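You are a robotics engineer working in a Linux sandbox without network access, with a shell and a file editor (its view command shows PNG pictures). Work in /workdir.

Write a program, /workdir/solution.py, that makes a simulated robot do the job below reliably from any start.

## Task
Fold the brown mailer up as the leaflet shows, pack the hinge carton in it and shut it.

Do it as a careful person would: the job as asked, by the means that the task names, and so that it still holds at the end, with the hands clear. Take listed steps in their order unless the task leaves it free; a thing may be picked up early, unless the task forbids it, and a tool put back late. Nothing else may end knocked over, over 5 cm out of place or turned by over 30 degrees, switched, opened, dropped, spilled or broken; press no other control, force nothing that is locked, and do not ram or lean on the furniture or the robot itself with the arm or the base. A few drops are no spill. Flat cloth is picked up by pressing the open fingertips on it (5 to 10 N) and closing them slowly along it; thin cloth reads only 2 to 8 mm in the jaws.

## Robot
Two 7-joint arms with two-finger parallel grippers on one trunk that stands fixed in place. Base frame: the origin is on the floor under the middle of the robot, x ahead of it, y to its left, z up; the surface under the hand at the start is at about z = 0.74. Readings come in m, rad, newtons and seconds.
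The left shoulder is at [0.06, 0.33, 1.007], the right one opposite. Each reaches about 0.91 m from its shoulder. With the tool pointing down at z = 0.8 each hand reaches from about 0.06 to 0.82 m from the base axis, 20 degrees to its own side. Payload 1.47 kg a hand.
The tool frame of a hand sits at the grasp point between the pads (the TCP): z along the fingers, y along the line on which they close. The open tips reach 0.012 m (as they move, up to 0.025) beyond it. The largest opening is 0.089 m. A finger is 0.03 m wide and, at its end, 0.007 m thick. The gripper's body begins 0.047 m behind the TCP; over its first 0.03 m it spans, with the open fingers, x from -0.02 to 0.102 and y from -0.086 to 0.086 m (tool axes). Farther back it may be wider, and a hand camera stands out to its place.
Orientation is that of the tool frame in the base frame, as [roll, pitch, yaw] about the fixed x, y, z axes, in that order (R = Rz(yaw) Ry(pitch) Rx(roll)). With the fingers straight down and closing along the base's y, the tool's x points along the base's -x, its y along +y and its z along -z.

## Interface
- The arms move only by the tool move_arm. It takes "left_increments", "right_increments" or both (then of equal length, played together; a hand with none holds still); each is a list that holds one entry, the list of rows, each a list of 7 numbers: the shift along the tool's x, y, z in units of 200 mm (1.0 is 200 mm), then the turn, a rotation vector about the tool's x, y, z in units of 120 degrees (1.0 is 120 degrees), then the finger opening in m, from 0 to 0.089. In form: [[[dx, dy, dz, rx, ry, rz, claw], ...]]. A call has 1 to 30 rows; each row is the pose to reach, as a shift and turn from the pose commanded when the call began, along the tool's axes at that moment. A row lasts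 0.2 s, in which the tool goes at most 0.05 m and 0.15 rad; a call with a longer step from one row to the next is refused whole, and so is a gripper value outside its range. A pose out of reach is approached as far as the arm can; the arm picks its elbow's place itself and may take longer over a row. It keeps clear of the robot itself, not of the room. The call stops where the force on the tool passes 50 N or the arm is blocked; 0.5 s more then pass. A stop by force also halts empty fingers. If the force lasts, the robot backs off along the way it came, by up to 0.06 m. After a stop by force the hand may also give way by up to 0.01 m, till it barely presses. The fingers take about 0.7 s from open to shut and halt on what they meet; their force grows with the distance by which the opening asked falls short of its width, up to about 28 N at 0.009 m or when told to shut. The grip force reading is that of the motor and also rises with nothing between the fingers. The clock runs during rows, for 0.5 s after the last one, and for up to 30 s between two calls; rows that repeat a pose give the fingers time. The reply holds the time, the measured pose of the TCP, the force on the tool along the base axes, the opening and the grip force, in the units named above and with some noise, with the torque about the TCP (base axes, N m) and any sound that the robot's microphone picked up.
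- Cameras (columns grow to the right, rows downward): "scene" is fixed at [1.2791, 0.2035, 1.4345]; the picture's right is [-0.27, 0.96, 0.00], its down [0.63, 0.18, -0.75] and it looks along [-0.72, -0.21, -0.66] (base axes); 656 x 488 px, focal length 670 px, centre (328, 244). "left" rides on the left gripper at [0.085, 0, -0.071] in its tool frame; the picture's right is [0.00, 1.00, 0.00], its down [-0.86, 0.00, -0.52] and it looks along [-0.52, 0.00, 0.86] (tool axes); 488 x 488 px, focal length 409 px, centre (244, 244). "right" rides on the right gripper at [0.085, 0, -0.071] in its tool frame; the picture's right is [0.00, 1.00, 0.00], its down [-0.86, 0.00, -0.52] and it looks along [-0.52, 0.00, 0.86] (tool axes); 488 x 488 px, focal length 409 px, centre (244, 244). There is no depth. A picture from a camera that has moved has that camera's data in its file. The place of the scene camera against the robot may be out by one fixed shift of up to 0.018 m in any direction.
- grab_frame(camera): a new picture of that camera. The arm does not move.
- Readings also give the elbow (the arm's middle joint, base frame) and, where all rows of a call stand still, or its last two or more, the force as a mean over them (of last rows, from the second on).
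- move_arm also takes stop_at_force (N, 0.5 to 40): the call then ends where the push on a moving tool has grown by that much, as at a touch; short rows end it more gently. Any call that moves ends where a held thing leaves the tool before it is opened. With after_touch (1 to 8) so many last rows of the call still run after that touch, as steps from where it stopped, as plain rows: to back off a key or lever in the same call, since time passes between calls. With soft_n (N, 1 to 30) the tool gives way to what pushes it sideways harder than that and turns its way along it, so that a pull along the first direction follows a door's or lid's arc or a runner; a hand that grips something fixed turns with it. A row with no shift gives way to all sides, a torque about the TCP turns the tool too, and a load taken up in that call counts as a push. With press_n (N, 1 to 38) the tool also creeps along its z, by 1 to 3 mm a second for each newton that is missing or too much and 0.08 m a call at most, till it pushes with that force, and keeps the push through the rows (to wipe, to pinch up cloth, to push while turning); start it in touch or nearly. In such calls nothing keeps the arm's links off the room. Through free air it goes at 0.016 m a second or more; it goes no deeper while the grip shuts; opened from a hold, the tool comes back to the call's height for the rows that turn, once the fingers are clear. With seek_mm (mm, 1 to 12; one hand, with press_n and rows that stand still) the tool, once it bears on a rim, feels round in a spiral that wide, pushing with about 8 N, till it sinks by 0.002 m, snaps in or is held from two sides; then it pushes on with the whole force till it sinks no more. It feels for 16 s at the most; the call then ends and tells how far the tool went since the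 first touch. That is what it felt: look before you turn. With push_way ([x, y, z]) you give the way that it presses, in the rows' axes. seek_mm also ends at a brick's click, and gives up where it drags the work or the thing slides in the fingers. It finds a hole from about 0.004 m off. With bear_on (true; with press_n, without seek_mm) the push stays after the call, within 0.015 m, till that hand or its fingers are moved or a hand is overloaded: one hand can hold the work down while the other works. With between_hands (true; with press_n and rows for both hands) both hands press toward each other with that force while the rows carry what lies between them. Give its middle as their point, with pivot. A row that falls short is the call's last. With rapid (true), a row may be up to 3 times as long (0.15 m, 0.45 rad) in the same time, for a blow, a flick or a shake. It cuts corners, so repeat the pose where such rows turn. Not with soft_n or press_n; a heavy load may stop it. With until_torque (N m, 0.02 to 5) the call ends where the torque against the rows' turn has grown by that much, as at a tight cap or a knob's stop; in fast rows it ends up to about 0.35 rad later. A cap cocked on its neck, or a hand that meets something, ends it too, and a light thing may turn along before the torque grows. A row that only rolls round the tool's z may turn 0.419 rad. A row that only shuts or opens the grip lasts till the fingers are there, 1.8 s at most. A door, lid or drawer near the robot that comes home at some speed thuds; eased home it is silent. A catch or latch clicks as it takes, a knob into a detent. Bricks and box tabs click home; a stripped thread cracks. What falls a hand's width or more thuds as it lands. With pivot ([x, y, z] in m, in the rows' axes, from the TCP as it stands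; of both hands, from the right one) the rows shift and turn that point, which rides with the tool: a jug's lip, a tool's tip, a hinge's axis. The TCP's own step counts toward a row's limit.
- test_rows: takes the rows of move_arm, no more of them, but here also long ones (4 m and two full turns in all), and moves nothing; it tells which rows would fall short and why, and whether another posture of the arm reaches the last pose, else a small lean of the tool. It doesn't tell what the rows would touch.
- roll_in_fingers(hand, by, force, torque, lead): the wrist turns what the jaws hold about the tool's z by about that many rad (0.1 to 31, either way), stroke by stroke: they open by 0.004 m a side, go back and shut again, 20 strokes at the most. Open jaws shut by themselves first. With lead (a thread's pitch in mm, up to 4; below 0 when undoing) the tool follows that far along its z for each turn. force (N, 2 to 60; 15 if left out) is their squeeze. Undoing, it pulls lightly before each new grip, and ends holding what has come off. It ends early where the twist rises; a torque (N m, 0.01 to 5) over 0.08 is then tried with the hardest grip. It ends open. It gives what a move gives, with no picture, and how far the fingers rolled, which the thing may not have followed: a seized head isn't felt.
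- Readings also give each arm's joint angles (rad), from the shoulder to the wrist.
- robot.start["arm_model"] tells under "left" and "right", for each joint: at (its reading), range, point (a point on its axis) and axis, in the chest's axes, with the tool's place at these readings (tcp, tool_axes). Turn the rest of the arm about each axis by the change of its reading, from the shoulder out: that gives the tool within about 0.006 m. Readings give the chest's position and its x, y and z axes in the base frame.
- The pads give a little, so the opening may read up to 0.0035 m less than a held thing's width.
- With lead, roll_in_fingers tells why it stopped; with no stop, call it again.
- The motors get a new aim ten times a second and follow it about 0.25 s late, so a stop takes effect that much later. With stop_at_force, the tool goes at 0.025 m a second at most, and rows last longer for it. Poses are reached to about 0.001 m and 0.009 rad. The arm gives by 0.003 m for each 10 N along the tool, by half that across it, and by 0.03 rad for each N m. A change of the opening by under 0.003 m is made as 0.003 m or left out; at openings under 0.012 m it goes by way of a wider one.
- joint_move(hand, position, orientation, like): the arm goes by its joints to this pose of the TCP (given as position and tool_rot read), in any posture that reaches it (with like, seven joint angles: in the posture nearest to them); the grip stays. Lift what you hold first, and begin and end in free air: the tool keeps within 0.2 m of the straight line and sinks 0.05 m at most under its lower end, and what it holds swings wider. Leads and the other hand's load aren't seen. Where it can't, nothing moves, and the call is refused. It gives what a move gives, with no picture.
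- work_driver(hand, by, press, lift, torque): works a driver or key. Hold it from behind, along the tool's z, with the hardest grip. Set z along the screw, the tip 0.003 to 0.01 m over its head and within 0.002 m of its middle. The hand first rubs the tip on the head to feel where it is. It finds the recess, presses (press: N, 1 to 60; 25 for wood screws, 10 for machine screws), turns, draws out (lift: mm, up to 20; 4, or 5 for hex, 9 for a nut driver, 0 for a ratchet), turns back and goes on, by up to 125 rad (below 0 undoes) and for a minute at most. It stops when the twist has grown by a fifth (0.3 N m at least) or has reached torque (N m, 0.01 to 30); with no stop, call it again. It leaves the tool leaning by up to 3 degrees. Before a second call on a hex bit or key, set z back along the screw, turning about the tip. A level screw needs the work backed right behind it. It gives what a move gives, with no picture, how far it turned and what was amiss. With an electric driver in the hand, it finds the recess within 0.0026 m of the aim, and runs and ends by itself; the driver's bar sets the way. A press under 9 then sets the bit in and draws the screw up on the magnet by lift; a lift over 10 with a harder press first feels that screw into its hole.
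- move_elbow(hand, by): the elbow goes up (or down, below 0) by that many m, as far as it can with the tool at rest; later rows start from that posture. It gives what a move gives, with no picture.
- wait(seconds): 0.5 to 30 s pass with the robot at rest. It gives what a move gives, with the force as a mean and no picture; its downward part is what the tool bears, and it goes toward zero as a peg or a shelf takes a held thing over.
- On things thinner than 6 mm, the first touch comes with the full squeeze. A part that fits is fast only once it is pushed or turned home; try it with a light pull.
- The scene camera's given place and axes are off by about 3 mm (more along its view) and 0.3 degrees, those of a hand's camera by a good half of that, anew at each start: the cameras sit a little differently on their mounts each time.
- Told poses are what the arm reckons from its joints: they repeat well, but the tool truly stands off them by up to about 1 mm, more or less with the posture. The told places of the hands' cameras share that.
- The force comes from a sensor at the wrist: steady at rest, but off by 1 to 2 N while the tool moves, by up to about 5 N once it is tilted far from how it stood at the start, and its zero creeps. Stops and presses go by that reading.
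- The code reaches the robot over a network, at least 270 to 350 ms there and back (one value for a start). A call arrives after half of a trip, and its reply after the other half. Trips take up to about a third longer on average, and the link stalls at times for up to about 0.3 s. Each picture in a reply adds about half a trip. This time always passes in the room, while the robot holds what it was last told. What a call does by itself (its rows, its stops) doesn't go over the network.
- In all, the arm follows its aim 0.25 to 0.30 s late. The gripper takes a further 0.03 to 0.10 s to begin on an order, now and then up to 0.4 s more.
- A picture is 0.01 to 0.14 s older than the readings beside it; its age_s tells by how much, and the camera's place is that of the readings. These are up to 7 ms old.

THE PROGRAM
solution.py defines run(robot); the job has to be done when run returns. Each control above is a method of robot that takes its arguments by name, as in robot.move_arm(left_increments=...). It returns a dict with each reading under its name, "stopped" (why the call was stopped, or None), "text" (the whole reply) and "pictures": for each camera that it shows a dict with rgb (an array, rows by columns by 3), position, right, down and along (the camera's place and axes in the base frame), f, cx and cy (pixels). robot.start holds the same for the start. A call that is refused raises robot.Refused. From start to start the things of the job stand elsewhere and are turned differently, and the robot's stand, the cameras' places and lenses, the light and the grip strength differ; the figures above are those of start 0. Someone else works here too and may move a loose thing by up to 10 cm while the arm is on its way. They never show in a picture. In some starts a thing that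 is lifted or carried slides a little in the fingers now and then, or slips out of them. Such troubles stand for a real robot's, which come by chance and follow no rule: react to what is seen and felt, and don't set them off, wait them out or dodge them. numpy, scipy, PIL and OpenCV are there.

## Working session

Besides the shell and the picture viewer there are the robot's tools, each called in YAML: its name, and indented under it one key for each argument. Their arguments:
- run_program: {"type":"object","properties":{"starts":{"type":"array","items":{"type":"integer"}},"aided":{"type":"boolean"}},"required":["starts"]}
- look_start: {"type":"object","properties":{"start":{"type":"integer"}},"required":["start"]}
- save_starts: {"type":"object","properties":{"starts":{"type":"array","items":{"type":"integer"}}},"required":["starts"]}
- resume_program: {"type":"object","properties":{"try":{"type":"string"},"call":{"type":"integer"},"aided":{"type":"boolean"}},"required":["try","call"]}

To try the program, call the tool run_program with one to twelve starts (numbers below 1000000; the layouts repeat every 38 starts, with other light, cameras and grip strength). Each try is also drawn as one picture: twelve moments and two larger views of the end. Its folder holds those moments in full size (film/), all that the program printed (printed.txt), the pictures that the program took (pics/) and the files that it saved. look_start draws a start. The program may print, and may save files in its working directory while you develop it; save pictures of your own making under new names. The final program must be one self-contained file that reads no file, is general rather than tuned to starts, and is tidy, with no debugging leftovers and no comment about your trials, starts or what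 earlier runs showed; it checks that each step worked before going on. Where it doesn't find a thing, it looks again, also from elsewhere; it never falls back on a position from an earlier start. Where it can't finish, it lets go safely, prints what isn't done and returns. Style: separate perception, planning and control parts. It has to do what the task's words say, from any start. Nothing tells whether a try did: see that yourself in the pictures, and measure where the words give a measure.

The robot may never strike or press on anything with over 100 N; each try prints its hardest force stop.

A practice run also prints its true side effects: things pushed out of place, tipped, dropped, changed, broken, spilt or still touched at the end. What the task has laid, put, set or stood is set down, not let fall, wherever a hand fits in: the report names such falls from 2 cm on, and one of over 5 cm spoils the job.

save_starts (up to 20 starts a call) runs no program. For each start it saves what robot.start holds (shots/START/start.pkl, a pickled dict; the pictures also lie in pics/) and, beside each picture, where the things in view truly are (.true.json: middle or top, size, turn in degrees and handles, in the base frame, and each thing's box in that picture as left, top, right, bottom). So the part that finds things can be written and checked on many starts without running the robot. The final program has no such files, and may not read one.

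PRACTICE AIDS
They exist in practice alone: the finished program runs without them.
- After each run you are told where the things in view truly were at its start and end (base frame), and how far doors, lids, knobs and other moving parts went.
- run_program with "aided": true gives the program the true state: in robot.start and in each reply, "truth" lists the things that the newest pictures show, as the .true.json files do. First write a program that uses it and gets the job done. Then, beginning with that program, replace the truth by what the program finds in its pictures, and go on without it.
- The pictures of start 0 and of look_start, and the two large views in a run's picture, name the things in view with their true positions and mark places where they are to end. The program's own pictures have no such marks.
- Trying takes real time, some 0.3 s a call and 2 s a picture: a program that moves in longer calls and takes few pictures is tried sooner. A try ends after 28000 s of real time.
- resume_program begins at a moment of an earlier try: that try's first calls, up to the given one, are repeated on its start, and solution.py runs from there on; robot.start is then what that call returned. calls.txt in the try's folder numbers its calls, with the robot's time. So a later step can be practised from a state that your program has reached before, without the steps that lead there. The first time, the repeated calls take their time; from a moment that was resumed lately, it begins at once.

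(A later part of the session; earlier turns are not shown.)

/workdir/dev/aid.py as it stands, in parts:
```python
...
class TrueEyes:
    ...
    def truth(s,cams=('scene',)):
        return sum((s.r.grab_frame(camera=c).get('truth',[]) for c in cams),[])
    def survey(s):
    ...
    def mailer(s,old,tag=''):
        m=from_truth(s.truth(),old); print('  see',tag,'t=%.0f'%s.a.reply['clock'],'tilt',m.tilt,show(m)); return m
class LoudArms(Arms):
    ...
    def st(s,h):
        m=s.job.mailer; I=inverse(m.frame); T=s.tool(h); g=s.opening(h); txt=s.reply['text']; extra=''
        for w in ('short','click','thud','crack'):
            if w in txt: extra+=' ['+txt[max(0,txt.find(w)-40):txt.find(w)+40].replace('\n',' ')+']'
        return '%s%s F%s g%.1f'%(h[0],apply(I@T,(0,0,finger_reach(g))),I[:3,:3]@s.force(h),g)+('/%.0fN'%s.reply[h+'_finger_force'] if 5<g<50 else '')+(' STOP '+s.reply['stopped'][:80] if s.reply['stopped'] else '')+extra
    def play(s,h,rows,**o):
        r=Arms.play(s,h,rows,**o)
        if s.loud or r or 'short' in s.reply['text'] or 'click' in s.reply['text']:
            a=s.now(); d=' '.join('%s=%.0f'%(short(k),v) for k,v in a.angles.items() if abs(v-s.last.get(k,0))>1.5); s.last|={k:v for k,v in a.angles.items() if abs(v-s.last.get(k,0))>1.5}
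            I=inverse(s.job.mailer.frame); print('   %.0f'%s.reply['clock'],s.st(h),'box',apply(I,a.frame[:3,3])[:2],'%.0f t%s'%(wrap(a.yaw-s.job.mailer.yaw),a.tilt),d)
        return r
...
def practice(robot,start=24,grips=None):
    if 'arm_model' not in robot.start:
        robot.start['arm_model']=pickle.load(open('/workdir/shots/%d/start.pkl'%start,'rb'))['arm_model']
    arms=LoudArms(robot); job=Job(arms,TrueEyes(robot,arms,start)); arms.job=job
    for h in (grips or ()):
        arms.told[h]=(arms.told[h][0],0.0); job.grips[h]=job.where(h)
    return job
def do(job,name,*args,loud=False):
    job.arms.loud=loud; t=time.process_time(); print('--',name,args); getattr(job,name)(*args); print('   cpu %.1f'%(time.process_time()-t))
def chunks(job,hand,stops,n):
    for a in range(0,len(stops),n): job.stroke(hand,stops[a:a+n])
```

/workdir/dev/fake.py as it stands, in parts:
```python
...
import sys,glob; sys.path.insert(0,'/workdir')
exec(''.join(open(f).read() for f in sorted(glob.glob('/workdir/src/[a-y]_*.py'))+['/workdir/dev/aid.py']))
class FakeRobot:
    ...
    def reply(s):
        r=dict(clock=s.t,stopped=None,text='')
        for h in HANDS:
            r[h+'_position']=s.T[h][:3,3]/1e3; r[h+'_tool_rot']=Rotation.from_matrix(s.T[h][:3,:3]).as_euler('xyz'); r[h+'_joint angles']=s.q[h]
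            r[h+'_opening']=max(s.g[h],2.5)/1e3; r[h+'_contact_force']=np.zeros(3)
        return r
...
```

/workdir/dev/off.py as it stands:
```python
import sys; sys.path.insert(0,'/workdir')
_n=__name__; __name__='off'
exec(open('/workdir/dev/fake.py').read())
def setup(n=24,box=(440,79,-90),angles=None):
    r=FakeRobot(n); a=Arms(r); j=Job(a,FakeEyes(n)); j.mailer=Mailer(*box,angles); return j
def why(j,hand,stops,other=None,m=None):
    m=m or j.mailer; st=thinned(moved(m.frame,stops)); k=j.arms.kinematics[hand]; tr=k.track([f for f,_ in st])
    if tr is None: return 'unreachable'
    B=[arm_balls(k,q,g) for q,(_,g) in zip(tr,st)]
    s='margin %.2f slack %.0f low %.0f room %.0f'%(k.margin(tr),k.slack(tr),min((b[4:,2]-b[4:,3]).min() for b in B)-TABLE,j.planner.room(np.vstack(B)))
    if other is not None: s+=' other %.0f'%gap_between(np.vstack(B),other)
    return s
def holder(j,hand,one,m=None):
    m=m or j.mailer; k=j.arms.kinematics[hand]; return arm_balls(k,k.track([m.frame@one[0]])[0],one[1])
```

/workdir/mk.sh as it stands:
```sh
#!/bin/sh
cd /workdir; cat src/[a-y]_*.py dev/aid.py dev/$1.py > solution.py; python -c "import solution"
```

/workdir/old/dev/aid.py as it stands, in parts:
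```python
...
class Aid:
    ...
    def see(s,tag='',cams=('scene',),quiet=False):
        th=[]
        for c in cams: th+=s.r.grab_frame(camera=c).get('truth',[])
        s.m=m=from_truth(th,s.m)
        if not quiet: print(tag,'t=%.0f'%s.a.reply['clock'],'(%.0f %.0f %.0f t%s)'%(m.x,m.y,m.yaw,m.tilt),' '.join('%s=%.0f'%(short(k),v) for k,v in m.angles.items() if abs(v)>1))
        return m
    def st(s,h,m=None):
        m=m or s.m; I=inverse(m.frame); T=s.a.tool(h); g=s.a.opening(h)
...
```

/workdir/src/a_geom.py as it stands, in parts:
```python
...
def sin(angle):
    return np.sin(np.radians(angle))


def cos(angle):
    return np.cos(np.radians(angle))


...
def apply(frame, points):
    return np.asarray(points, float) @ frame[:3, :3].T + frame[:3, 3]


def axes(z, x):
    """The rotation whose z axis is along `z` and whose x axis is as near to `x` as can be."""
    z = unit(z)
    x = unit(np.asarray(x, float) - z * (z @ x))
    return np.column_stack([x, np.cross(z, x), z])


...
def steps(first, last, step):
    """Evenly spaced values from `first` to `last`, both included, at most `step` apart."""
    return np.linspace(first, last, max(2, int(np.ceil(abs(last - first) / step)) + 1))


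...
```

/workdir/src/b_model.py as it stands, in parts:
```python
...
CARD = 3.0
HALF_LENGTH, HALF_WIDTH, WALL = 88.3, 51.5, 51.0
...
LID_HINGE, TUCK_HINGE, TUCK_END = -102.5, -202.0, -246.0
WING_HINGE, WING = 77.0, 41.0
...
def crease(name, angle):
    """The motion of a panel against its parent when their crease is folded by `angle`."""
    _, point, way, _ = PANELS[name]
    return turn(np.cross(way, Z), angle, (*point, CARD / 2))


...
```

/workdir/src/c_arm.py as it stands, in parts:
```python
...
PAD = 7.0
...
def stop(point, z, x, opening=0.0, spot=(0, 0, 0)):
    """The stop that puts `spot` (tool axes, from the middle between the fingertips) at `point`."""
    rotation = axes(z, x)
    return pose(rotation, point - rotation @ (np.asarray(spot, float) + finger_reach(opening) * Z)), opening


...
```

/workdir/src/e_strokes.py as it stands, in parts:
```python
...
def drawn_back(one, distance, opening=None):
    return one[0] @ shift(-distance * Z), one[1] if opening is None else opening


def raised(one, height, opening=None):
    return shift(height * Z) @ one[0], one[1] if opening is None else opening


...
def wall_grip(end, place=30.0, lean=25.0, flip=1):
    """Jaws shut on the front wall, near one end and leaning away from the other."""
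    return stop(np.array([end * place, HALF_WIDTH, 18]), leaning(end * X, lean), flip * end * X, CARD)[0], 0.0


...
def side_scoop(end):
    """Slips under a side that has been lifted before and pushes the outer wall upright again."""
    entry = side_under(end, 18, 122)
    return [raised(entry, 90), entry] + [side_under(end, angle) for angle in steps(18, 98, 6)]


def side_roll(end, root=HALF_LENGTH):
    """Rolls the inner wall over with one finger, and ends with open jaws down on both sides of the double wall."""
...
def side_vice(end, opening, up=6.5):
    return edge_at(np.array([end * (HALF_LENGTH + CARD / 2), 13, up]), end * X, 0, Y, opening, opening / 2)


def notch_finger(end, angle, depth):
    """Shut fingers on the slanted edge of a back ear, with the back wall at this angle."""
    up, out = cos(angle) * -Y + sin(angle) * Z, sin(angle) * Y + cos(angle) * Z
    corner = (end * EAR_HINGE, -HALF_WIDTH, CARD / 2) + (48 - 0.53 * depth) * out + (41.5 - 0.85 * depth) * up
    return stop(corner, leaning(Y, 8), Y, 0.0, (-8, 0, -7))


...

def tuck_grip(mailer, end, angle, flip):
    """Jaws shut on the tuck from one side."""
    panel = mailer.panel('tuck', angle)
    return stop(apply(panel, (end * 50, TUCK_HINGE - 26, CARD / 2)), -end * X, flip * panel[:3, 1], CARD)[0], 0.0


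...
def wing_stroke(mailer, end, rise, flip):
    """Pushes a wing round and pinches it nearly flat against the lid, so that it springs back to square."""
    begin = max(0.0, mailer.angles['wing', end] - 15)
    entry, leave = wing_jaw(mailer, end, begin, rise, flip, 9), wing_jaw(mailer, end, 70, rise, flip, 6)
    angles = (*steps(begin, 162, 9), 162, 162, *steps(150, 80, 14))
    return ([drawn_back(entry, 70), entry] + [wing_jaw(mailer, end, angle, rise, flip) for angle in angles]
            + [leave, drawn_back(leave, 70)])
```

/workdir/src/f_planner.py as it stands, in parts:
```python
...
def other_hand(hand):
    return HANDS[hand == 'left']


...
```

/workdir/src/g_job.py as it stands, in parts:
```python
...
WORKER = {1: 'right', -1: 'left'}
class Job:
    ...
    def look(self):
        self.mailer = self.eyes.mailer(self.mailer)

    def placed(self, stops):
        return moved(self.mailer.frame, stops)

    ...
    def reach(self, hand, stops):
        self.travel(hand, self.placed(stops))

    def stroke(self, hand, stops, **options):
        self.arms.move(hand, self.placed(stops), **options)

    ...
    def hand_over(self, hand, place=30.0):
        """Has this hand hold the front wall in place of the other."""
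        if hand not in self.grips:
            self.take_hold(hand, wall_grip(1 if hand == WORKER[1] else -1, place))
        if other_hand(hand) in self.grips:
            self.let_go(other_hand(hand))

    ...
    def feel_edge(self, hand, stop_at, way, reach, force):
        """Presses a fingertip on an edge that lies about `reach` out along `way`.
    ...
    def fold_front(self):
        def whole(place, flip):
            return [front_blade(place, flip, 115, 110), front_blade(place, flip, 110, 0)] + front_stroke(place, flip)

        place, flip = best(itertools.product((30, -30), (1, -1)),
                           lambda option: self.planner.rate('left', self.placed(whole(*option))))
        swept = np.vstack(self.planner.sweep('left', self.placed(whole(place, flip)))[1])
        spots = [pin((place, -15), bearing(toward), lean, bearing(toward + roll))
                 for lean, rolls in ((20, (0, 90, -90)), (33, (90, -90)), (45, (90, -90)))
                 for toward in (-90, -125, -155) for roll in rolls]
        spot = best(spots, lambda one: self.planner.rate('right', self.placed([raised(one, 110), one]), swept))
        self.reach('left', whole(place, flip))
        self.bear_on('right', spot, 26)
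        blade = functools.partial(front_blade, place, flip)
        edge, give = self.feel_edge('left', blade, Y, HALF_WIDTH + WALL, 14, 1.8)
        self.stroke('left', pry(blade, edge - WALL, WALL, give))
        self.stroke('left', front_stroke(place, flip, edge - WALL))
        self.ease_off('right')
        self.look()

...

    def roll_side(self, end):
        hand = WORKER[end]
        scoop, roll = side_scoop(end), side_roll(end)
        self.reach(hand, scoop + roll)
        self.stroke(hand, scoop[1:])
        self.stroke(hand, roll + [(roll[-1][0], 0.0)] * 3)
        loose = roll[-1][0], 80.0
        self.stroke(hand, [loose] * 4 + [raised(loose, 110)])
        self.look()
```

```bash
cd /workdir && ls runs/037_start24 runs/037_start24/pics runs/037_start24/film; cat runs/037_start24/printed.txt; tail -25 runs/037_start24/calls.txt | cut -c1-150; ls pics; cat dev/mont.py
```

```text
runs/037_start24:
calls.txt
film
film.png
pics
printed.txt
solution.py

runs/037_start24/film:
00_200s.png
01_217s.png
02_229s.png
03_241s.png
04_256s.png
05_269s.png
06_269s.png
07_270s.png
08_284s.png
09_301s.png
10_312s.png
11_313s.png

runs/037_start24/pics:
145_scene.json
145_scene.png
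146_scene.json
146_scene.png
147_left.json
147_left.png
148_right.json
148_right.png
152_left.json
152_left.png
169_left.json
169_left.png
170_right.json
170_right.png
173_scene.json
173_scene.png
174_left.json
174_left.png
survey (439.0 75.0 -90.0) front=91 back=88 fe+=94 be+=90 o+=41 t+=11 fe-=90 t-=22 i-=10
   272 l[-84.4  52.7 126.8] F[-0.1  0.   0.2] g0.0 box [0. 0.] 0 t0 front=91 back=88 fe+=94 be+=90 o+=41 t+=11 fe-=90 t-=22 i-=10
   280 l[-81.   25.1  89. ] F[-0.8 -0.4  0.9] g0.0 box [0. 0.] 0 t0 be-=89 o-=78 t-=31 i-=14
   282 l[-64.5  18.5  77.1] F[-0.2  0.7  2.1] g0.0 box [0. 1.] 0 t0 o-=86 t-=42 i-=19
   284 l[-69.4  13.5  63.8] F[ 0.4 -0.5  2.1] g18.7/0N box [0. 1.] 0 t0 t-=62 i-=22
   286 l[-81.5  13.3  60.8] F[ 0.1 -0.7  2.2] g43.2/0N box [0. 1.] 0 t0 t-=67
   288 l[-75.2  13.8  42.8] F[-0.4  0.3  1.9] g53.6 box [0. 1.] 0 t0 o-=90 t-=85 i-=19
   290 l[-70.1  13.6  26.5] F[ 0.1 -0.4  2.4] g46.8/0N box [0. 1.] 0 t0 t-=99 i-=26
   292 l[-68.9  13.4   7.8] F[-1.2 -0.1  4.4] g44.7/1N box [0. 1.] 0 t0 i-=46
   294 l[-73.7  13.4   6.3] F[-0.7  1.   0.1] g32.5/3N box [0. 1.] 0 t1 o-=89 t-=97 i-=56
   296 l[-76.7  13.6   6.9] F[-0.1  0.6  0.3] g26.5/3N box [1. 1.] 0 t1 t-=83 i-=78
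   298 l[-79.2  13.3   6.8] F[-0.3  0.5  0.1] g21.3/1N STOP stopped in row 1 (left hand): the held thing left the tool; the commanded pose i box [1. 1.] 0 t0 fe+=96 be+=92 t-=80 i-=87
   299 l[-79.1  13.4   6.9] F[-0.4  0.1  0.2] g21.3/1N box [1. 1.] 0 t1 front=89
   301 l[-81.   13.    6.9] F[1.8 0.2 0.4] g17.9/5N box [1. 0.] 0 t0 t-=77 i-=93
   303 l[-84.1  12.6   7. ] F[-1.4  0.6  0.3] g11.7/3N box [1. 0.] 0 t0 t-=71 i-=107
   304 l[-84.9  12.6   7.1] F[0.9 0.6 0.3] g9.6/6N box [1. 0.] 0 t0 i-=109
   306 l[-85.6  13.2   6.3] F[ 0.5 -0.6  0.4] g9.1/28N box [0. 0.] 0 t0 
   309 l[-85.7  13.2   6.3] F[0.  0.1 0.4] g23.9/0N box [0. 0.] 0 t0 t-=76 i-=103
   312 l[-85.6  12.2 126.1] F[-0.1  0.3  0.2] g80.3 box [0. 0.] 0 t0 
  see  t=312 tilt 0 (439.0 75.0 -90.0) front=89 back=88 fe+=95 be+=90 o+=41 t+=11 fe-=90 t-=77 i-=102
114 270.5 s grab_frame
115 271.9 s move_arm
116 275.1 s joint_move
117 279.6 s move_arm
118 279.9 s grab_frame
119 282.1 s move_arm
120 284.2 s move_arm
121 286.3 s move_arm
122 288.4 s move_arm
123 290.5 s move_arm
124 292.4 s move_arm
125 294.2 s move_arm
126 295.8 s move_arm
127 298.0 s move_arm
128 299.1 s move_arm
129 300.9 s move_arm
130 302.7 s move_arm
131 304.3 s move_arm
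132 306.2 s move_arm
133 306.5 s grab_frame
134 306.9 s grab_frame
135 308.7 s move_arm
136 311.5 s move_arm
137 311.8 s grab_frame
138 312.2 s grab_frame
all0.png
all1.png
all2.png
all3.png
m.png
rect.png
import sys
from PIL import Image, ImageDraw
def mont(files,out,cols=3,scale=1.0,crop=None):
    ims=[Image.open(f).convert('RGB') for f in files]
    if crop: ims=[i.crop(crop) for i in ims]
    ims=[i.resize((int(i.width*scale),int(i.height*scale)),Image.LANCZOS) for i in ims]
    w=max(i.width for i in ims);h=max(i.height for i in ims)
    W=Image.new('RGB',(w*min(cols,len(ims)),h*((len(ims)+cols-1)//cols)))
    for k,i in enumerate(ims):
        d=ImageDraw.Draw(i); d.rectangle((0,0,120,11),fill=(0,0,0)); d.text((2,0),files[k].split('/')[-1][:-4],fill=(255,255,0))
        W.paste(i,(w*(k%cols),h*(k//cols)))
    W.save(out)
if __name__=='__main__':
    mont(sys.argv[3:],'/workdir/pics/m.png',int(sys.argv[1]),float(sys.argv[2]))
```

```bash
cd /workdir && P=runs/037_start24/pics; python dev/mont.py 2 1.3 $P/173_scene.png $P/174_left.png $P/169_left.png $P/170_right.png
```

```text
(no output)
```

View /workdir/pics/m.png

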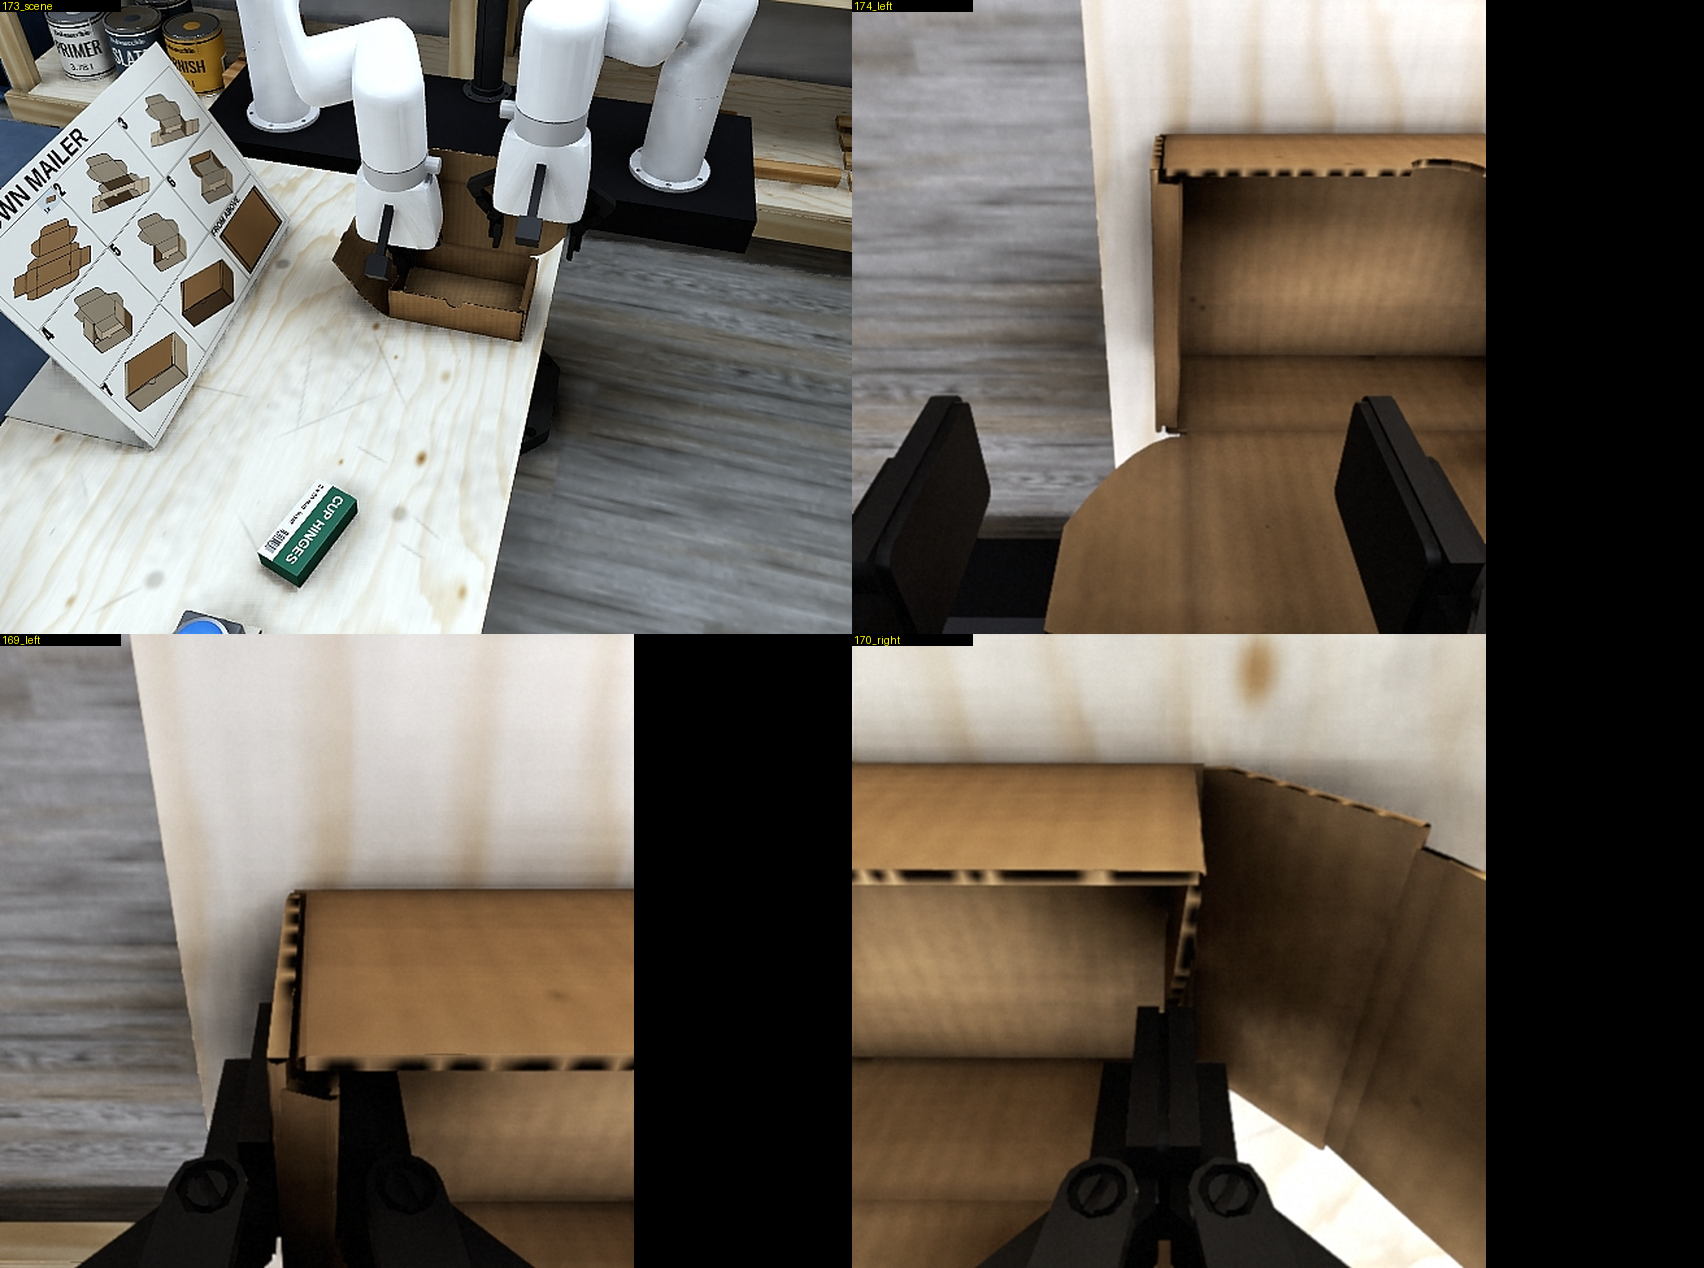

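```bash
cd /workdir && cat > dev/e14.py <<'EOF'
def run(robot):
    j=practice(robot,24); j.arms.loud=True
    end=-1; hand='left'; j.arms.told[hand]=j.placed([side_vice(end,26)])[0]
    def extra():
        r=j.arms.reply; print('      ',[l[:150] for l in r['text'].split('\n') if not l.startswith(('left_','right_','chest','clock'))][:4], [k for k in r if not k.startswith(('left_','right_','chest'))])
    for g in (21,17,13,9): j.stroke(hand,[side_vice(end,g)]); extra()
    j.stroke(hand,[(side_vice(end,9)[0],0.0)]*4); extra(); print(j.arms.reply['text'][:1500])
    print([t for t in j.arms.reply['truth'] if 'right inner' in t['name'] or 'right wall top' in t['name']])
    loose=side_vice(end,9)[0],60.0
    j.stroke(hand,[loose]*3+[raised(loose,62)]); extra()
    top=lambda z:stop(np.array([end*85.0,10,z]),-Z,Y,0.0)
    j.stroke(hand,[top(68)]*4); 
    for z in (56,52,48,44,42): j.stroke(hand,[top(z)],stride=4); extra()
    j.stroke(hand,[top(60),top(120)]); j.look()
EOF
./mk.sh e14
```

```text
(no output)
```

resume_program:
  try: "037_start24"
  call: 126
  aided: true

```text
start 24: the program ran to its end; ended at 317 s after 17 calls; force stops 0; side effects: rb box left front ear is still touched; rb box left back ear is still touched; picture: runs/038_start24/film.png
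truly, at the start (base frame, m): brown mailer middle [0.566, 0.059, 0.741], turned -179.0 degrees; hinge carton middle [0.816, -0.001, 0.753], turned -17.0 degrees; brown mailer inside top [0.567, 0.055, 0.743], turned -179.0 degrees; mailer leaflet middle [0.55, -0.304, 0.873], turned 180.0 degrees; brown mailer right front ear middle [0.457, 0.132, 0.741], turned to -0.0 degrees (shut 90.0, open 0.0); brown mailer right wall top middle [0.424, 0.056, 0.741], turned to -0.0 degrees (shut 90.0, open 0.0); brown mailer right inner wall middle [0.396, 0.055, 0.741], turned to 0.0 degrees (shut 90.0, open 0.0); brown mailer right outer wall middle [0.452, 0.057, 0.741], turned to -0.0 degrees (shut 90.0, open 0.0); brown mailer front wall middle [0.565, 0.136, 0.741], turned to 0.0 degrees (shut 90.0, open 0.0); brown mailer right lid wing middle [0.475, -0.096, 0.741], turned to 0.0 degrees (shut 90.0, open 0.0); brown mailer tuck flap middle [0.572, -0.165, 0.741], turned to -0.0 degrees (shut 90.0, open 0.0); brown mailer right back ear middle [0.461, -0.019, 0.741], turned to 0.0 degrees (shut 90.0, open 0.0); brown mailer lid middle [0.57, -0.093, 0.741], turned to -0.0 degrees (shut 90.0, open 0.0); brown mailer back wall middle [0.568, -0.018, 0.741], turned to -0.0 degrees (shut 90.0, open 0.0); brown mailer left front ear middle [0.672, 0.138, 0.741], turned to -0.0 degrees (shut 90.0, open 0.0); brown mailer left lid wing middle [0.665, -0.092, 0.741], turned to 0.0 degrees (shut 90.0, open 0.0)
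truly, at the end (base frame, m): brown mailer middle [0.44, 0.073, 0.741], turned 90.0 degrees; hinge carton middle [0.816, -0.001, 0.753], turned -17.0 degrees; brown mailer inside top [0.436, 0.073, 0.743], turned 90.0 degrees; brown mailer left back ear middle [0.41, -0.011, 0.766], turned to 93.2 degrees (shut 90.0, open 0.0); brown mailer left front ear middle [0.469, -0.009, 0.765], turned to 97.2 degrees (shut 90.0, open 0.0); brown mailer left outer wall middle [0.44, -0.035, 0.758], turned to 41.1 degrees (shut 90.0, open 0.0); brown mailer left wall top middle [0.44, -0.056, 0.778], turned to 10.6 degrees (shut 90.0, open 0.0); brown mailer left inner wall middle [0.44, -0.073, 0.8], turned to 1.3 degrees (shut 90.0, open 0.0); brown mailer left lid wing middle [0.386, -0.023, 0.843], turned to 0.5 degrees (shut 90.0, open 0.0); brown mailer right lid wing middle [0.386, 0.168, 0.843], turned to 0.1 degrees (shut 90.0, open 0.0); brown mailer right wall top middle [0.44, 0.158, 0.792], turned to 94.0 degrees (shut 90.0, open 0.0); brown mailer back wall middle [0.388, 0.073, 0.767], turned to 88.7 degrees (shut 90.0, open 0.0); brown mailer front wall middle [0.491, 0.073, 0.767], turned to 91.5 degrees (shut 90.0, open 0.0); brown mailer lid middle [0.386, 0.073, 0.842], turned to 0.1 degrees (shut 90.0, open 0.0); brown mailer tuck flap middle [0.385, 0.073, 0.914], turned to 1.2 degrees (shut 90.0, open 0.0); brown mailer right inner wall middle [0.44, 0.154, 0.767], turned to 85.2 degrees (shut 90.0, open 0.0)
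truly, parts that move: brown mailer right front ear turns from 90 (shut) to 0 (open) degrees: -0 at the start, -0 to 90 on the way, 90 at the end; brown mailer right wall top turns from 90 (shut) to 0 (open) degrees: -0 at the start, -0 to 99.7 on the way, 94 at the end; brown mailer right inner wall turns from 90 (shut) to 0 (open) degrees: 0 at the start, 0 to 99.9 on the way, 85.2 at the end; brown mailer right outer wall turns from 90 (shut) to 0 (open) degrees: -0 at the start, -0 to 90.5 on the way, 89.5 at the end; brown mailer front wall turns from 90 (shut) to 0 (open) degrees: 0 at the start, 0 to 91.5 on the way, 91.5 at the end; brown mailer right lid wing turns from 90 (shut) to 0 (open) degrees: 0 at the start, 0 to 0.2 on the way, 0.1 at the end; brown mailer tuck flap turns from 90 (shut) to 0 (open) degrees: -0 at the start, -0 to 1.2 on the way, 1.2 at the end; brown mailer right back ear turns from 90 (shut) to 0 (open) degrees: 0 at the start, 0 to 90.1 on the way, 89.3 at the end
]
right_opening: 0.0
right_finger_force: 22.1
right_joint angles: [0.635, 0.391, 0.044, 2.019, 0.101, 0.829, 0.602]
right_elbow: [0.1871, -0.233, 1.2581]
left joints allow a turn about the tool's z of: [4.189, -2.793]
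chest position: [-0.0002, 0.0001, 1.007]
chest axes: [[1.0, 0.0, 0.0002], [0.0, 1.0, 0.0], [-0.0002, 0.0, 1.0]]
[{'name': 'brown mailer right inner wall', 'centre': [0.439, 0.155, 0.769], 'handles': [[0.439, 0.155, 0.752]], 'moves': 'turns', 'axis': [1.0, 0.0, 0.0], 'pivot': [0.439, 0.155, 0.794], 'now': 99.9, 'shut_open': [90.0, 0.0]}, {'name': 'brown mailer right wall top', 'centre': [0.439, 0.158, 0.793], 'moves': 'turns', 'axis': [1.0, 0.0, 0.0], 'pivot': [0.439, 0.162, 0.793], 'now': 80.6, 'shut_open': [90.0, 0.0]}]
   308 l[-86.2  12.1  72.4] F[0.  0.1 0. ] g60.1 box [ 1. -1.] 0 t0 
       ["left joints allow a turn about the tool's z of: [3.491, -2.618]"] ['stopped', 'text', 'clock', "left joints allow a turn about the tool's z of", 'truth', 'pictures']
   309 l[-86.    9.8  67.9] F[0.1 0.3 0.2] g0.0 box [ 1. -1.] 0 t0 
   311 l[-85.8   9.4  55.9] F[0.1 0.2 0.5] g0.0 box [ 1. -1.] 0 t0 
       ["left joints allow a turn about the tool's z of: [3.491, -2.618]"] ['stopped', 'text', 'clock', "left joints allow a turn about the tool's z of", 'truth', 'pictures']
   312 l[-85.4   9.9  54.7] F[-0.4 -1.6  6. ] g0.0 box [ 1. -1.] 0 t0 t-=81 i-=98
       ["left joints allow a turn about the tool's z of: [3.491, -2.618]"] ['stopped', 'text', 'clock', "left joints allow a turn about the tool's z of", 'truth', 'pictures']
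   313 l[-84.6  10.   54.1] F[ 0.2 -4.9 13.1] g0.0 box [1. 0.] 0 t0 o-=90 t-=89 i-=90
       ["left joints allow a turn about the tool's z of: [4.189, -2.618]"] ['stopped', 'text', 'clock', "left joints allow a turn about the tool's z of", 'truth', 'pictures']
   314 l[-84.3  10.   53.7] F[-2.2 -8.2 20.7] g0.0 box [1. 0.] 0 t0 t-=94 i-=85
       ["left joints allow a turn about the tool's z of: [4.189, -2.618]"] ['stopped', 'text', 'clock', "left joints allow a turn about the tool's z of", 'truth', 'pictures']
   315 l[-84.3  10.2  53.7] F[-1.9 -9.8 25.2] g0.0 box [1. 0.] 0 t0 
       ["left joints allow a turn about the tool's z of: [4.189, -2.618]"] ['stopped', 'text', 'clock', "left joints allow a turn about the tool's z of", 'truth', 'pictures']
   316 l[-86.1   8.8 119.4] F[ 0.2 -0.1  0. ] g0.0 box [1. 0.] 0 t0 
  see  t=316 tilt 0 (440.0 73.0 -90.0) front=92 back=89 fe+=97 be+=93 o+=41 t+=11 fe-=89 be-=89 o-=88 t-=94 i-=85
```

```bash
cd /workdir && head -30 runs/038_start24/printed.txt | cut -c1-260; grep -ril "click" runs/*/printed.txt runs/*/calls.txt | head
```

```text
survey (440.0 74.0 -90.0) front=91 back=88 fe+=95 be+=91 o+=41 t+=11 fe-=89 be-=89 o-=88 t-=83 i-=78
   299 l[-80.6  12.8   6.4] F[-0.4  0.7  0.3] g20.8/3N box [0. 0.] 0 t1 front=91 back=88 fe+=95 be+=91 o+=41 t+=11 fe-=89 be-=89 o-=89 t-=81 i-=86
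       ["left joints allow a turn about the tool's z of: [4.189, -3.316]"] ['stopped', 'text', 'clock', "left joints allow a turn about the tool's z of", 'truth', 'pictures']
   301 l[-82.3  12.5   6.4] F[-1.4  0.4  0.8] g16.9/16N box [0. 0.] 0 t1 t-=74 i-=98
       ["left joints allow a turn about the tool's z of: [4.189, -3.316]"] ['stopped', 'text', 'clock', "left joints allow a turn about the tool's z of", 'truth', 'pictures']
   302 l[-84.4  12.9   6.9] F[0.  0.2 0. ] g13.3/0N box [1. 0.] 0 t0 fe+=97 be+=93 t-=80
       ["left joints allow a turn about the tool's z of: [4.189, -3.316]"] ['stopped', 'text', 'clock', "left joints allow a turn about the tool's z of", 'truth', 'pictures']
   303 l[-84.8  12.9   6.9] F[2.  0.7 1.5] g9.6/2N [ 1.0, 0.0], [-0.0003, 0.0, 1.0]] heard: click] box [1. 0.] 0 t0 i-=100
       ["left joints allow a turn about the tool's z of: [4.189, -2.793]", 'heard: click'] ['stopped', 'text', 'clock', "left joints allow a turn about the tool's z of", 'heard', 'truth', 'pictures']
   305 l[-84.9  12.5   6.9] F[3.2 1.4 0.1] g9.1/28N box [ 1. -1.] 0 t0 
       ["left joints allow a turn about the tool's z of: [4.189, -2.793]"] ['stopped', 'text', 'clock', "left joints allow a turn about the tool's z of", 'truth', 'pictures']
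clock: 305.2
left_position: [0.4524, 0.159, 0.7702]
left_tool_rot: [3.138, -0.004, 0.002]
left_contact_force: [1.4, -3.2, 0.1]
left_mean force: [1.55, -3.13, 0.29]
left_wrist_torque: [0.02, 0.07, 0.1]
left_opening: 0.0091
left_finger_force: 27.5
left_joint angles: [0.14, 0.243, 0.26, 2.407, -0.124, 0.499, 0.503]
left_elbow: [0.1769, 0.3001, 1.279]
right_position: [0.4387, -0.0056, 0.8027]
right_tool_rot: [-3.129, 0.131, 0.004]
right_contact_force: [-0.4, 0.9, 16.1]
right_mean force: [-0.32, 0.98, 16.13]
right_wrist_torque: [0.08, 0.14, 0.02]
right_opening: 0.0
right_finger_force: 22.1
right_joint angles: [0.635, 0.391, 0.044, 2.019, 0.101, 0.829, 0.602]
right_elbow: [0.1871, -0.233, 1.2581]
runs/038_start24/printed.txt
```

```bash
cd /workdir
python - <<'EOF'
import re
s=open('/workdir/src/g_job.py').read()
a=s.index("    def roll_side(self, end):")
s=s[:a]+'''    def roll_side(self, end):
        """Rolls a side over its ears and pinches it till its tab is in the slot. The hand keeps its hold."""
        hand = WORKER[end]
        scoop, roll = side_scoop(end), side_roll(end)
        self.reach(hand, scoop + roll)
        self.stroke(hand, scoop[1:])
        self.stroke(hand, roll)
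        for opening in (32, 26, 21, 17, 13, 9):
            self.stroke(hand, [side_vice(end, opening)])
        self.stroke(hand, [(side_vice(end, 9)[0], 0.0)] * 3)

    def seat_side(self, end):
        """Lets go of a double wall and presses it down flat."""
        hand = WORKER[end]
        loose = side_vice(end, 9)[0], 60.0
        self.stroke(hand, [loose] * 4 + [raised(loose, 62)] + [side_top(end, 68)] * 4)
        self.stroke(hand, [side_top(end, 56), side_top(end, 47.5)], stride=3)
        self.stroke(hand, [side_top(end, 60), side_top(end, 130)])

    def fold_tuck(self):
        hand = WORKER[-1]
        self.hand_over(other_hand(hand))
        flip = -1
        entry, there, back = tuck_stroke(self.mailer, -1, flip)
        self.reach(hand, entry + there)
        self.stroke(hand, entry[1:])
        self.stroke(hand, there)
        self.stroke(hand, back)
        self.look()
'''
s=s.replace('''        edge, give = self.feel_edge('left', blade, Y, HALF_WIDTH + WALL, 14, 1.8)''','''        edge, give, _ = self.feel_edge('left', blade, Y, HALF_WIDTH + WALL, 14)''')
open('/workdir/src/g_job.py','w').write(s)
s=open('/workdir/src/e_strokes.py').read()
s=s.replace('''def notch_finger(''','''def side_top(end, up):
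    return stop(np.array([end * (HALF_LENGTH - 3.3), 10, up]), -Z, Y)


def notch_finger(''')
open('/workdir/src/e_strokes.py','w').write(s)
s=open('/workdir/dev/aid.py').read()
s=s.replace("""        for w in ('short','click','thud','crack'):""","""        if 'heard' in s.reply: extra+=' HEARD '+str(s.reply['heard'])
        for w in ('short',):""").replace("or 'click' in s.reply['text']","or 'heard' in s.reply")
s=s.replace("""        return sum((s.r.grab_frame(camera=c).get('truth',[]) for c in cams),[])""","""        out=[]
        for c in cams:
            r=s.r.grab_frame(camera=c); out+=r.get('truth',[])
            if 'heard' in r: print('   HEARD in picture',r['heard'])
        return out""")
open('/workdir/dev/aid.py','w').write(s)
EOF
cat > /tmp/t.py <<'EOF'
exec(open('/workdir/dev/off.py').read())
A={'front':90,'back':88}
for e in (1,-1): A|={('front ear',e):90,('back ear',e):90,('outer',e):90,('top',e):90,('inner',e):90}
for box in ((440,75,-90),(480,75,-90),(440,235,-90),(440,-20,-90)):
  j=setup(24,box,A); m=j.mailer; print(box)
  H=holder(j,'right',wall_grip(1))
  for flip in (1,-1):
    st=[tuck_grip(m,-1,a,flip) for a in steps(0,150,10)]
    print('tuck',flip,why(j,'left',[drawn_back(st[0],60)]+st,H))
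  for flip in (1,-1):
    for rise in (20,32,45):
      print('wing-',flip,rise,why(j,'left',wing_stroke(m,-1,rise,flip),H))
  H=holder(j,'left',wall_grip(-1))
  for flip in (1,-1):
    for rise in (20,32,45):
      print('wing+',flip,rise,why(j,'right',wing_stroke(m,1,rise,flip),H))
  break
EOF
python /tmp/t.py
```

```text
(440, 75, -90)
tuck 1 margin 0.22 slack 313 low 57 room 355 other 103
tuck -1 margin 0.23 slack 313 low 23 room 321 other 103
wing- 1 20 margin 0.17 slack 328 low 67 room 364 other 119
wing- 1 32 margin 0.34 slack 351 low 92 room 365 other 120
wing- 1 45 margin 0.34 slack 366 low 104 room 365 other 121
wing- -1 20 margin 0.48 slack 328 low 3 room 364 other 119
wing- -1 32 margin 0.40 slack 351 low 30 room 365 other 120
wing- -1 45 margin 0.34 slack 366 low 61 room 365 other 121
wing+ 1 20 margin 0.18 slack 328 low 67 room -44 other 119
wing+ 1 32 margin 0.36 slack 330 low 92 room -13 other 120
wing+ 1 45 margin 0.36 slack 325 low 104 room 57 other 121
wing+ -1 20 margin 0.40 slack 328 low 3 room -44 other 119
wing+ -1 32 margin 0.36 slack 330 low 30 room -13 other 120
wing+ -1 45 margin 0.36 slack 325 low 61 room 24 other 121
```

```bash
cd /workdir && python - <<'EOF'
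s=open('/workdir/src/e_strokes.py').read()
a=s.index("def tuck_grip(")
s=s[:a]+'''def tuck_grip(mailer, end, angle, opening=0.0):
    """Jaws on the tuck from one side."""
    panel = mailer.panel('tuck', angle)
    return stop(apply(panel, (end * 46, TUCK_HINGE - 29, CARD / 2)), -end * X, -panel[:3, 1], CARD)[0], opening


def tuck_stroke(mailer, end, top=112):
    """Comes at the tuck from the side, grips it, and rolls it about its crease."""
    begin = mailer.angles['tuck']
    around, leave = tuck_grip(mailer, end, begin, 50), tuck_grip(mailer, end, 52, 30)
    return ([drawn_back(around, 90), around] + [tuck_grip(mailer, end, begin, gap) for gap in (35, 20, 10, 0, 0)],
            [tuck_grip(mailer, end, angle) for angle in (*steps(begin, top, 7), top)],
            [tuck_grip(mailer, end, angle) for angle in steps(top, 52, 8)] + [leave] * 3 + [drawn_back(leave, 90)])


def wing_jaw(mailer, end, angle, rise, share=0.0, gap=0.0):
    """From the side, a finger on a wing; with a `share` of 1 the other finger is behind the lid."""
    panel = mailer.panel('lid')
    out, up, inward = end * X, -panel[:3, 1], panel[:3, 2]
    hinge = apply(panel, (end * WING_HINGE, LID_HINGE - 44, CARD / 2))
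    point = (hinge + np.interp(angle, [0, 80, 172], [31, 30, 27]) * (cos(angle) * out + sin(angle) * inward)
             + (CARD / 2 + gap) * (sin(angle) * out - cos(angle) * inward) - PAD * (angle < 90) * inward)
    opening = share * ((point - hinge) @ inward + CARD / 2 + np.interp(angle, [100, 130], [10, 0]))
    z = -cos(rise) * out - sin(rise) * up
    rotation = axes(z, up)
    corner = (8, np.sign(rotation[:, 1] @ inward) * opening / 2, -7) - 7 * rotation.T @ out
    return stop(point, z, up, opening, corner)


def wing_stroke(mailer, end, rise):
    """Pushes a wing round and pinches it nearly flat against the lid, so that it springs back to square."""
    begin = max(0.0, mailer.angles['wing', end] - 15)
    entry, leave = wing_jaw(mailer, end, begin, rise, 0, 10), wing_jaw(mailer, end, 75, rise, 1.15, 8)
    there = ([wing_jaw(mailer, end, angle, rise) for angle in steps(begin, 80, 8)]
             + [wing_jaw(mailer, end, 80, rise, share) for share in steps(0.2, 1, 0.2)]
             + [wing_jaw(mailer, end, angle, rise, 1) for angle in (*steps(89, 176, 8), 176)])
    back = [wing_jaw(mailer, end, angle, rise, 1.15) for angle in steps(160, 85, 12)]
    return [drawn_back(entry, 80), entry] + there, back + [leave, drawn_back(leave, 80)]
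'''
open('/workdir/src/e_strokes.py','w').write(s)
s=open('/workdir/src/g_job.py').read()
a=s.index("    def fold_tuck(self):")
s=s[:a]+'''    def fold_tuck(self):
        hand = WORKER[-1]
        self.hand_over(other_hand(hand))
        entry, there, back = tuck_stroke(self.mailer, -1)
        self.reach(hand, entry + there)
        for stroke in (entry[1:], there, back):
            self.stroke(hand, stroke)
        self.look()

    def fold_wing(self, end, rise):
        hand = WORKER[end]
        self.hand_over(other_hand(hand))
        there, back = wing_stroke(self.mailer, end, rise)
        self.reach(hand, there + back)
        chunks(self, hand, there[1:], 4)
        self.stroke(hand, back)
        self.look()
'''
open('/workdir/src/g_job.py','w').write(s)
EOF
cat > dev/e15.py <<'EOF'
def run(robot):
    j=practice(robot,24); j.arms.loud=True
    j.arms.told['left']=j.placed([(side_vice(-1,9)[0],0.0)])[0]
    do(j,'ease_off','right',loud=1); j.look()
    do(j,'roll_side',1,loud=1)
    do(j,'seat_side',-1,loud=1)
    do(j,'seat_side',1,loud=1); j.look()
    do(j,'fold_tuck',loud=1)
    do(j,'fold_wing',-1,32,loud=1)
EOF
./mk.sh e15; grep -n "" runs/038_start24/calls.txt | tail -18 | head -10
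```

```text
126:126 295.8 s move_arm
127:127 296.1 s grab_frame
128:128 296.7 s grab_frame
129:129 297.2 s grab_frame
130:130 299.0 s move_arm
131:131 300.7 s move_arm
132:132 302.3 s move_arm
133:133 303.3 s move_arm
134:134 305.2 s move_arm
135:135 307.5 s move_arm
```

resume_program:
  try: "038_start24"
  call: 134
  aided: true

```text
start 24: the program ran to its end; ended at 404 s after 48 calls; force stops 0; side effects: rb box front is still touched; picture: runs/039_start24/film.png
truly, at the start (base frame, m): brown mailer middle [0.566, 0.059, 0.741], turned -179.0 degrees; hinge carton middle [0.816, -0.001, 0.753], turned -17.0 degrees; brown mailer inside top [0.567, 0.055, 0.743], turned -179.0 degrees; mailer leaflet middle [0.55, -0.304, 0.873], turned 180.0 degrees; brown mailer right front ear middle [0.457, 0.132, 0.741], turned to -0.0 degrees (shut 90.0, open 0.0); brown mailer right wall top middle [0.424, 0.056, 0.741], turned to -0.0 degrees (shut 90.0, open 0.0); brown mailer right inner wall middle [0.396, 0.055, 0.741], turned to 0.0 degrees (shut 90.0, open 0.0); brown mailer right outer wall middle [0.452, 0.057, 0.741], turned to -0.0 degrees (shut 90.0, open 0.0); brown mailer front wall middle [0.565, 0.136, 0.741], turned to 0.0 degrees (shut 90.0, open 0.0); brown mailer right lid wing middle [0.475, -0.096, 0.741], turned to 0.0 degrees (shut 90.0, open 0.0); brown mailer tuck flap middle [0.572, -0.165, 0.741], turned to -0.0 degrees (shut 90.0, open 0.0); brown mailer right back ear middle [0.461, -0.019, 0.741], turned to 0.0 degrees (shut 90.0, open 0.0); brown mailer lid middle [0.57, -0.093, 0.741], turned to -0.0 degrees (shut 90.0, open 0.0); brown mailer back wall middle [0.568, -0.018, 0.741], turned to -0.0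 degrees (shut 90.0, open 0.0); brown mailer left front ear middle [0.672, 0.138, 0.741], turned to -0.0 degrees (shut 90.0, open 0.0); brown mailer left lid wing middle [0.665, -0.092, 0.741], turned to 0.0 degrees (shut 90.0, open 0.0)
truly, at the end (base frame, m): brown mailer middle [0.439, 0.071, 0.742], turned 91.0 degrees; hinge carton middle [0.816, -0.001, 0.753], turned -17.0 degrees; brown mailer inside top [0.435, 0.071, 0.743], turned 91.0 degrees; brown mailer front wall middle [0.491, 0.072, 0.767], turned to 89.9 degrees (shut 90.0, open 0.0); brown mailer left wall top middle [0.44, -0.014, 0.792], turned to 92.0 degrees (shut 90.0, open 0.0); brown mailer left outer wall middle [0.44, -0.017, 0.767], turned to 89.4 degrees (shut 90.0, open 0.0); brown mailer back wall middle [0.388, 0.07, 0.768], turned to 89.8 degrees (shut 90.0, open 0.0); brown mailer right lid wing middle [0.404, 0.145, 0.845], turned to 97.2 degrees (shut 90.0, open 0.0); brown mailer right front ear middle [0.468, 0.157, 0.766], turned to 89.4 degrees (shut 90.0, open 0.0); brown mailer lid middle [0.386, 0.07, 0.843], turned to -1.2 degrees (shut 90.0, open 0.0); brown mailer right inner wall middle [0.438, 0.152, 0.769], turned to 88.6 degrees (shut 90.0, open 0.0); brown mailer left lid wing middle [0.388, -0.025, 0.843], turned to 0.5 degrees (shut 90.0, open 0.0); brown mailer right wall top middle [0.438, 0.156, 0.793], turned to 90.6 degrees (shut 90.0, open 0.0); brown mailer right outer wall middle [0.438, 0.16, 0.768], turned to 89.4 degrees (shut 90.0, open 0.0); brown mailer right back ear middle [0.409, 0.156, 0.766], turned to 89.4 degrees (shut 90.0, open 0.0); brown mailer tuck flap middle [0.403, 0.07, 0.906], turned to 54.9 degrees (shut 90.0, open 0.0)
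truly, parts that move: brown mailer right front ear turns from 90 (shut) to 0 (open) degrees: -0 at the start, -0 to 89.6 on the way, 89.4 at the end; brown mailer right wall top turns from 90 (shut) to 0 (open) degrees: -0 at the start, -0 to 90.6 on the way, 90.6 at the end; brown mailer right inner wall turns from 90 (shut) to 0 (open) degrees: 0 at the start, 0 to 99.9 on the way, 88.6 at the end; brown mailer right outer wall turns from 90 (shut) to 0 (open) degrees: -0 at the start, -0 to 90.1 on the way, 89.4 at the end; brown mailer front wall turns from 90 (shut) to 0 (open) degrees: 0 at the start, 0 to 91.5 on the way, 89.9 at the end; brown mailer right lid wing turns from 90 (shut) to 0 (open) degrees: 0 at the start, -8.1 to 172 on the way, 97.2 at the end; brown mailer tuck flap turns from 90 (shut) to 0 (open) degrees: -0 at the start, -0 to 111.2 on the way, 54.9 at the end; brown mailer right back ear turns from 90 (shut) to 0 (open) degrees: 0 at the start, 0 to 89.4 on the way, 89.4 at the end
0 t0 
   336 r[85.6 12.8  6.7] F[ 0.1  0.7 -0.6] g9.1/3N box [0. 0.] 0 t0 
   338 r[85.4 12.9  6.6] F[ 0.   0.7 -0.6] g9.1/28N box [0. 0.] 0 t0 
   cpu 0.1
-- seat_side (-1,)
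   341 l[-87.1  10.9  68. ] F[0.  0.2 0.3] g0.0 box [0. 0.] 0 t0 
   343 l[-86.   11.3  54. ] F[-0.2 -5.2 13.9] g0.0 box [0. 0.] 0 t0 t-=91 i-=89
   345 l[-87.1  10.3 130.4] F[0.4 0.3 0.6] g0.0 box [0. 0.] 0 t0 
   cpu 0.0
-- seat_side (1,)
   348 r[85.1  9.8 68. ] F[ 0.5  0.5 -0.7] g0.0 box [0. 0.] 0 t0 
   350 r[83.5 10.5 54.9] F[ 3.2 -4.4 13.3] g0.0 box [0. 0.] 0 t0 o+=90 t+=92 i+=87
   352 r[ 85.8   9.4 129.4] F[ 0.3  0.2 -0.6] g0.0 box [1. 1.] 0 t0 
   cpu 0.0
  see  t=352 tilt 0 (440.0 73.0 -90.0) front=91 back=88 fe+=89 be+=89 o+=89 t+=92 i+=87 fe-=89 o-=89 t-=91 i-=89
-- fold_tuck ()
   354 r[ 84.5   8.9 130.5] F[ 0.8  0.6 -0.4] g43.9/0N box [0. 0.] 0 t0 
   359 r[29.8 51.1 17.7] F[ 0.7  0.6 -0.5] g2.9 box [ 0. -1.] 0 t1 
   361 l[-88.1   9.1 131.6] F[-0.1  0.2  0.3] g49.7/0N box [ 0. -1.] 0 t1 
   372 l[-45.9 -54.9 180.8] F[0.3 0.5 0.4] g2.9 box [ 0. -1.] 0 t0 tuck=2
   376 l[-46.1 -26.5 141.2] F[-0.6  1.6  0.5] g2.9 box [ 0. -1.] 0 t0 tuck=111 w-=-8
   381 l[-136.1  -31.9  170.6] F[-0.1  0.1  0. ] g29.9/0N box [0. 0.] 0 t0 front=90 w-=-1
  see  t=381 tilt 0 (440.0 73.0 -90.0) front=90 back=89 fe+=89 be+=89 o+=89 t+=92 i+=87 fe-=89 o-=89 t-=91 i-=89
   cpu 0.3
-- fold_wing (-1, 32)
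   383 l[-136.1  -31.9  170.1] F[-0.2  0.   0.1] g0.0 box [1. 0.] 0 t0 
   386 l[-112.4  -52.9   85.5] F[-1.2 -1.5  0.4] g0.0 box [1. 0.] 0 t1 back=91 lid=3 w-=10
   388 l[-103.9  -37.6   86.3] F[-2.9 -1.3  0. ] g0.0 box [1. 0.] 0 t2 front=91 w-=32
   390 l[-91.  -29.7  85.8] F[-3.8 -0.8 -0.6] g0.0 box [2. 0.] 1 t2 w-=71
   391 l[-90.2 -43.6  86. ] F[-3.  -0.7 -0.2] g26.5/0N box [ 1. -1.] 1 t2 w-=76
   394 l[-77.8 -42.5  85.8] F[-3.6 -0.6 -0.6] g38.5/0N box [2. 0.] 1 t2 w-=108
   395 l[-63.8 -42.6  86.2] F[-3.2 -0.5  0.2] g22.1/1N box [ 2. -1.] 1 t1 lid=0 tuck=55 w-=139
   398 l[-57.7 -50.2  86.3] F[-1.3 -0.3  0.2] g8.8/2N STOP stopped in row 4 (left hand): the held thing left the tool; the commanded pose i box [ 2. -1.] 1 t0 w-=168
   399 l[-56.8 -50.5  86.3] F[-2.1 -0.2  0.4] g8.8/2N box [ 2. -1.] 1 t0 lid=-2
   400 l[-56.2 -51.6  86.2] F[-2.8 -0.5  0.3] g6.5/13N box [3. 0.] 1 t1 w-=172
   403 l[-167.4  -52.9  127.8] F[ 0.1 -0.1  0.2] g35.9/0N box [ 2. -1.] 1 t0 w-=97
  see  t=403 tilt 0 (439.0 71.0 -89.0) front=90 back=90 fe+=89 be+=89 o+=89 t+=92 i+=87 fe-=89 w-=97 o-=89 t-=91 i-=89
   cpu 0.1
```

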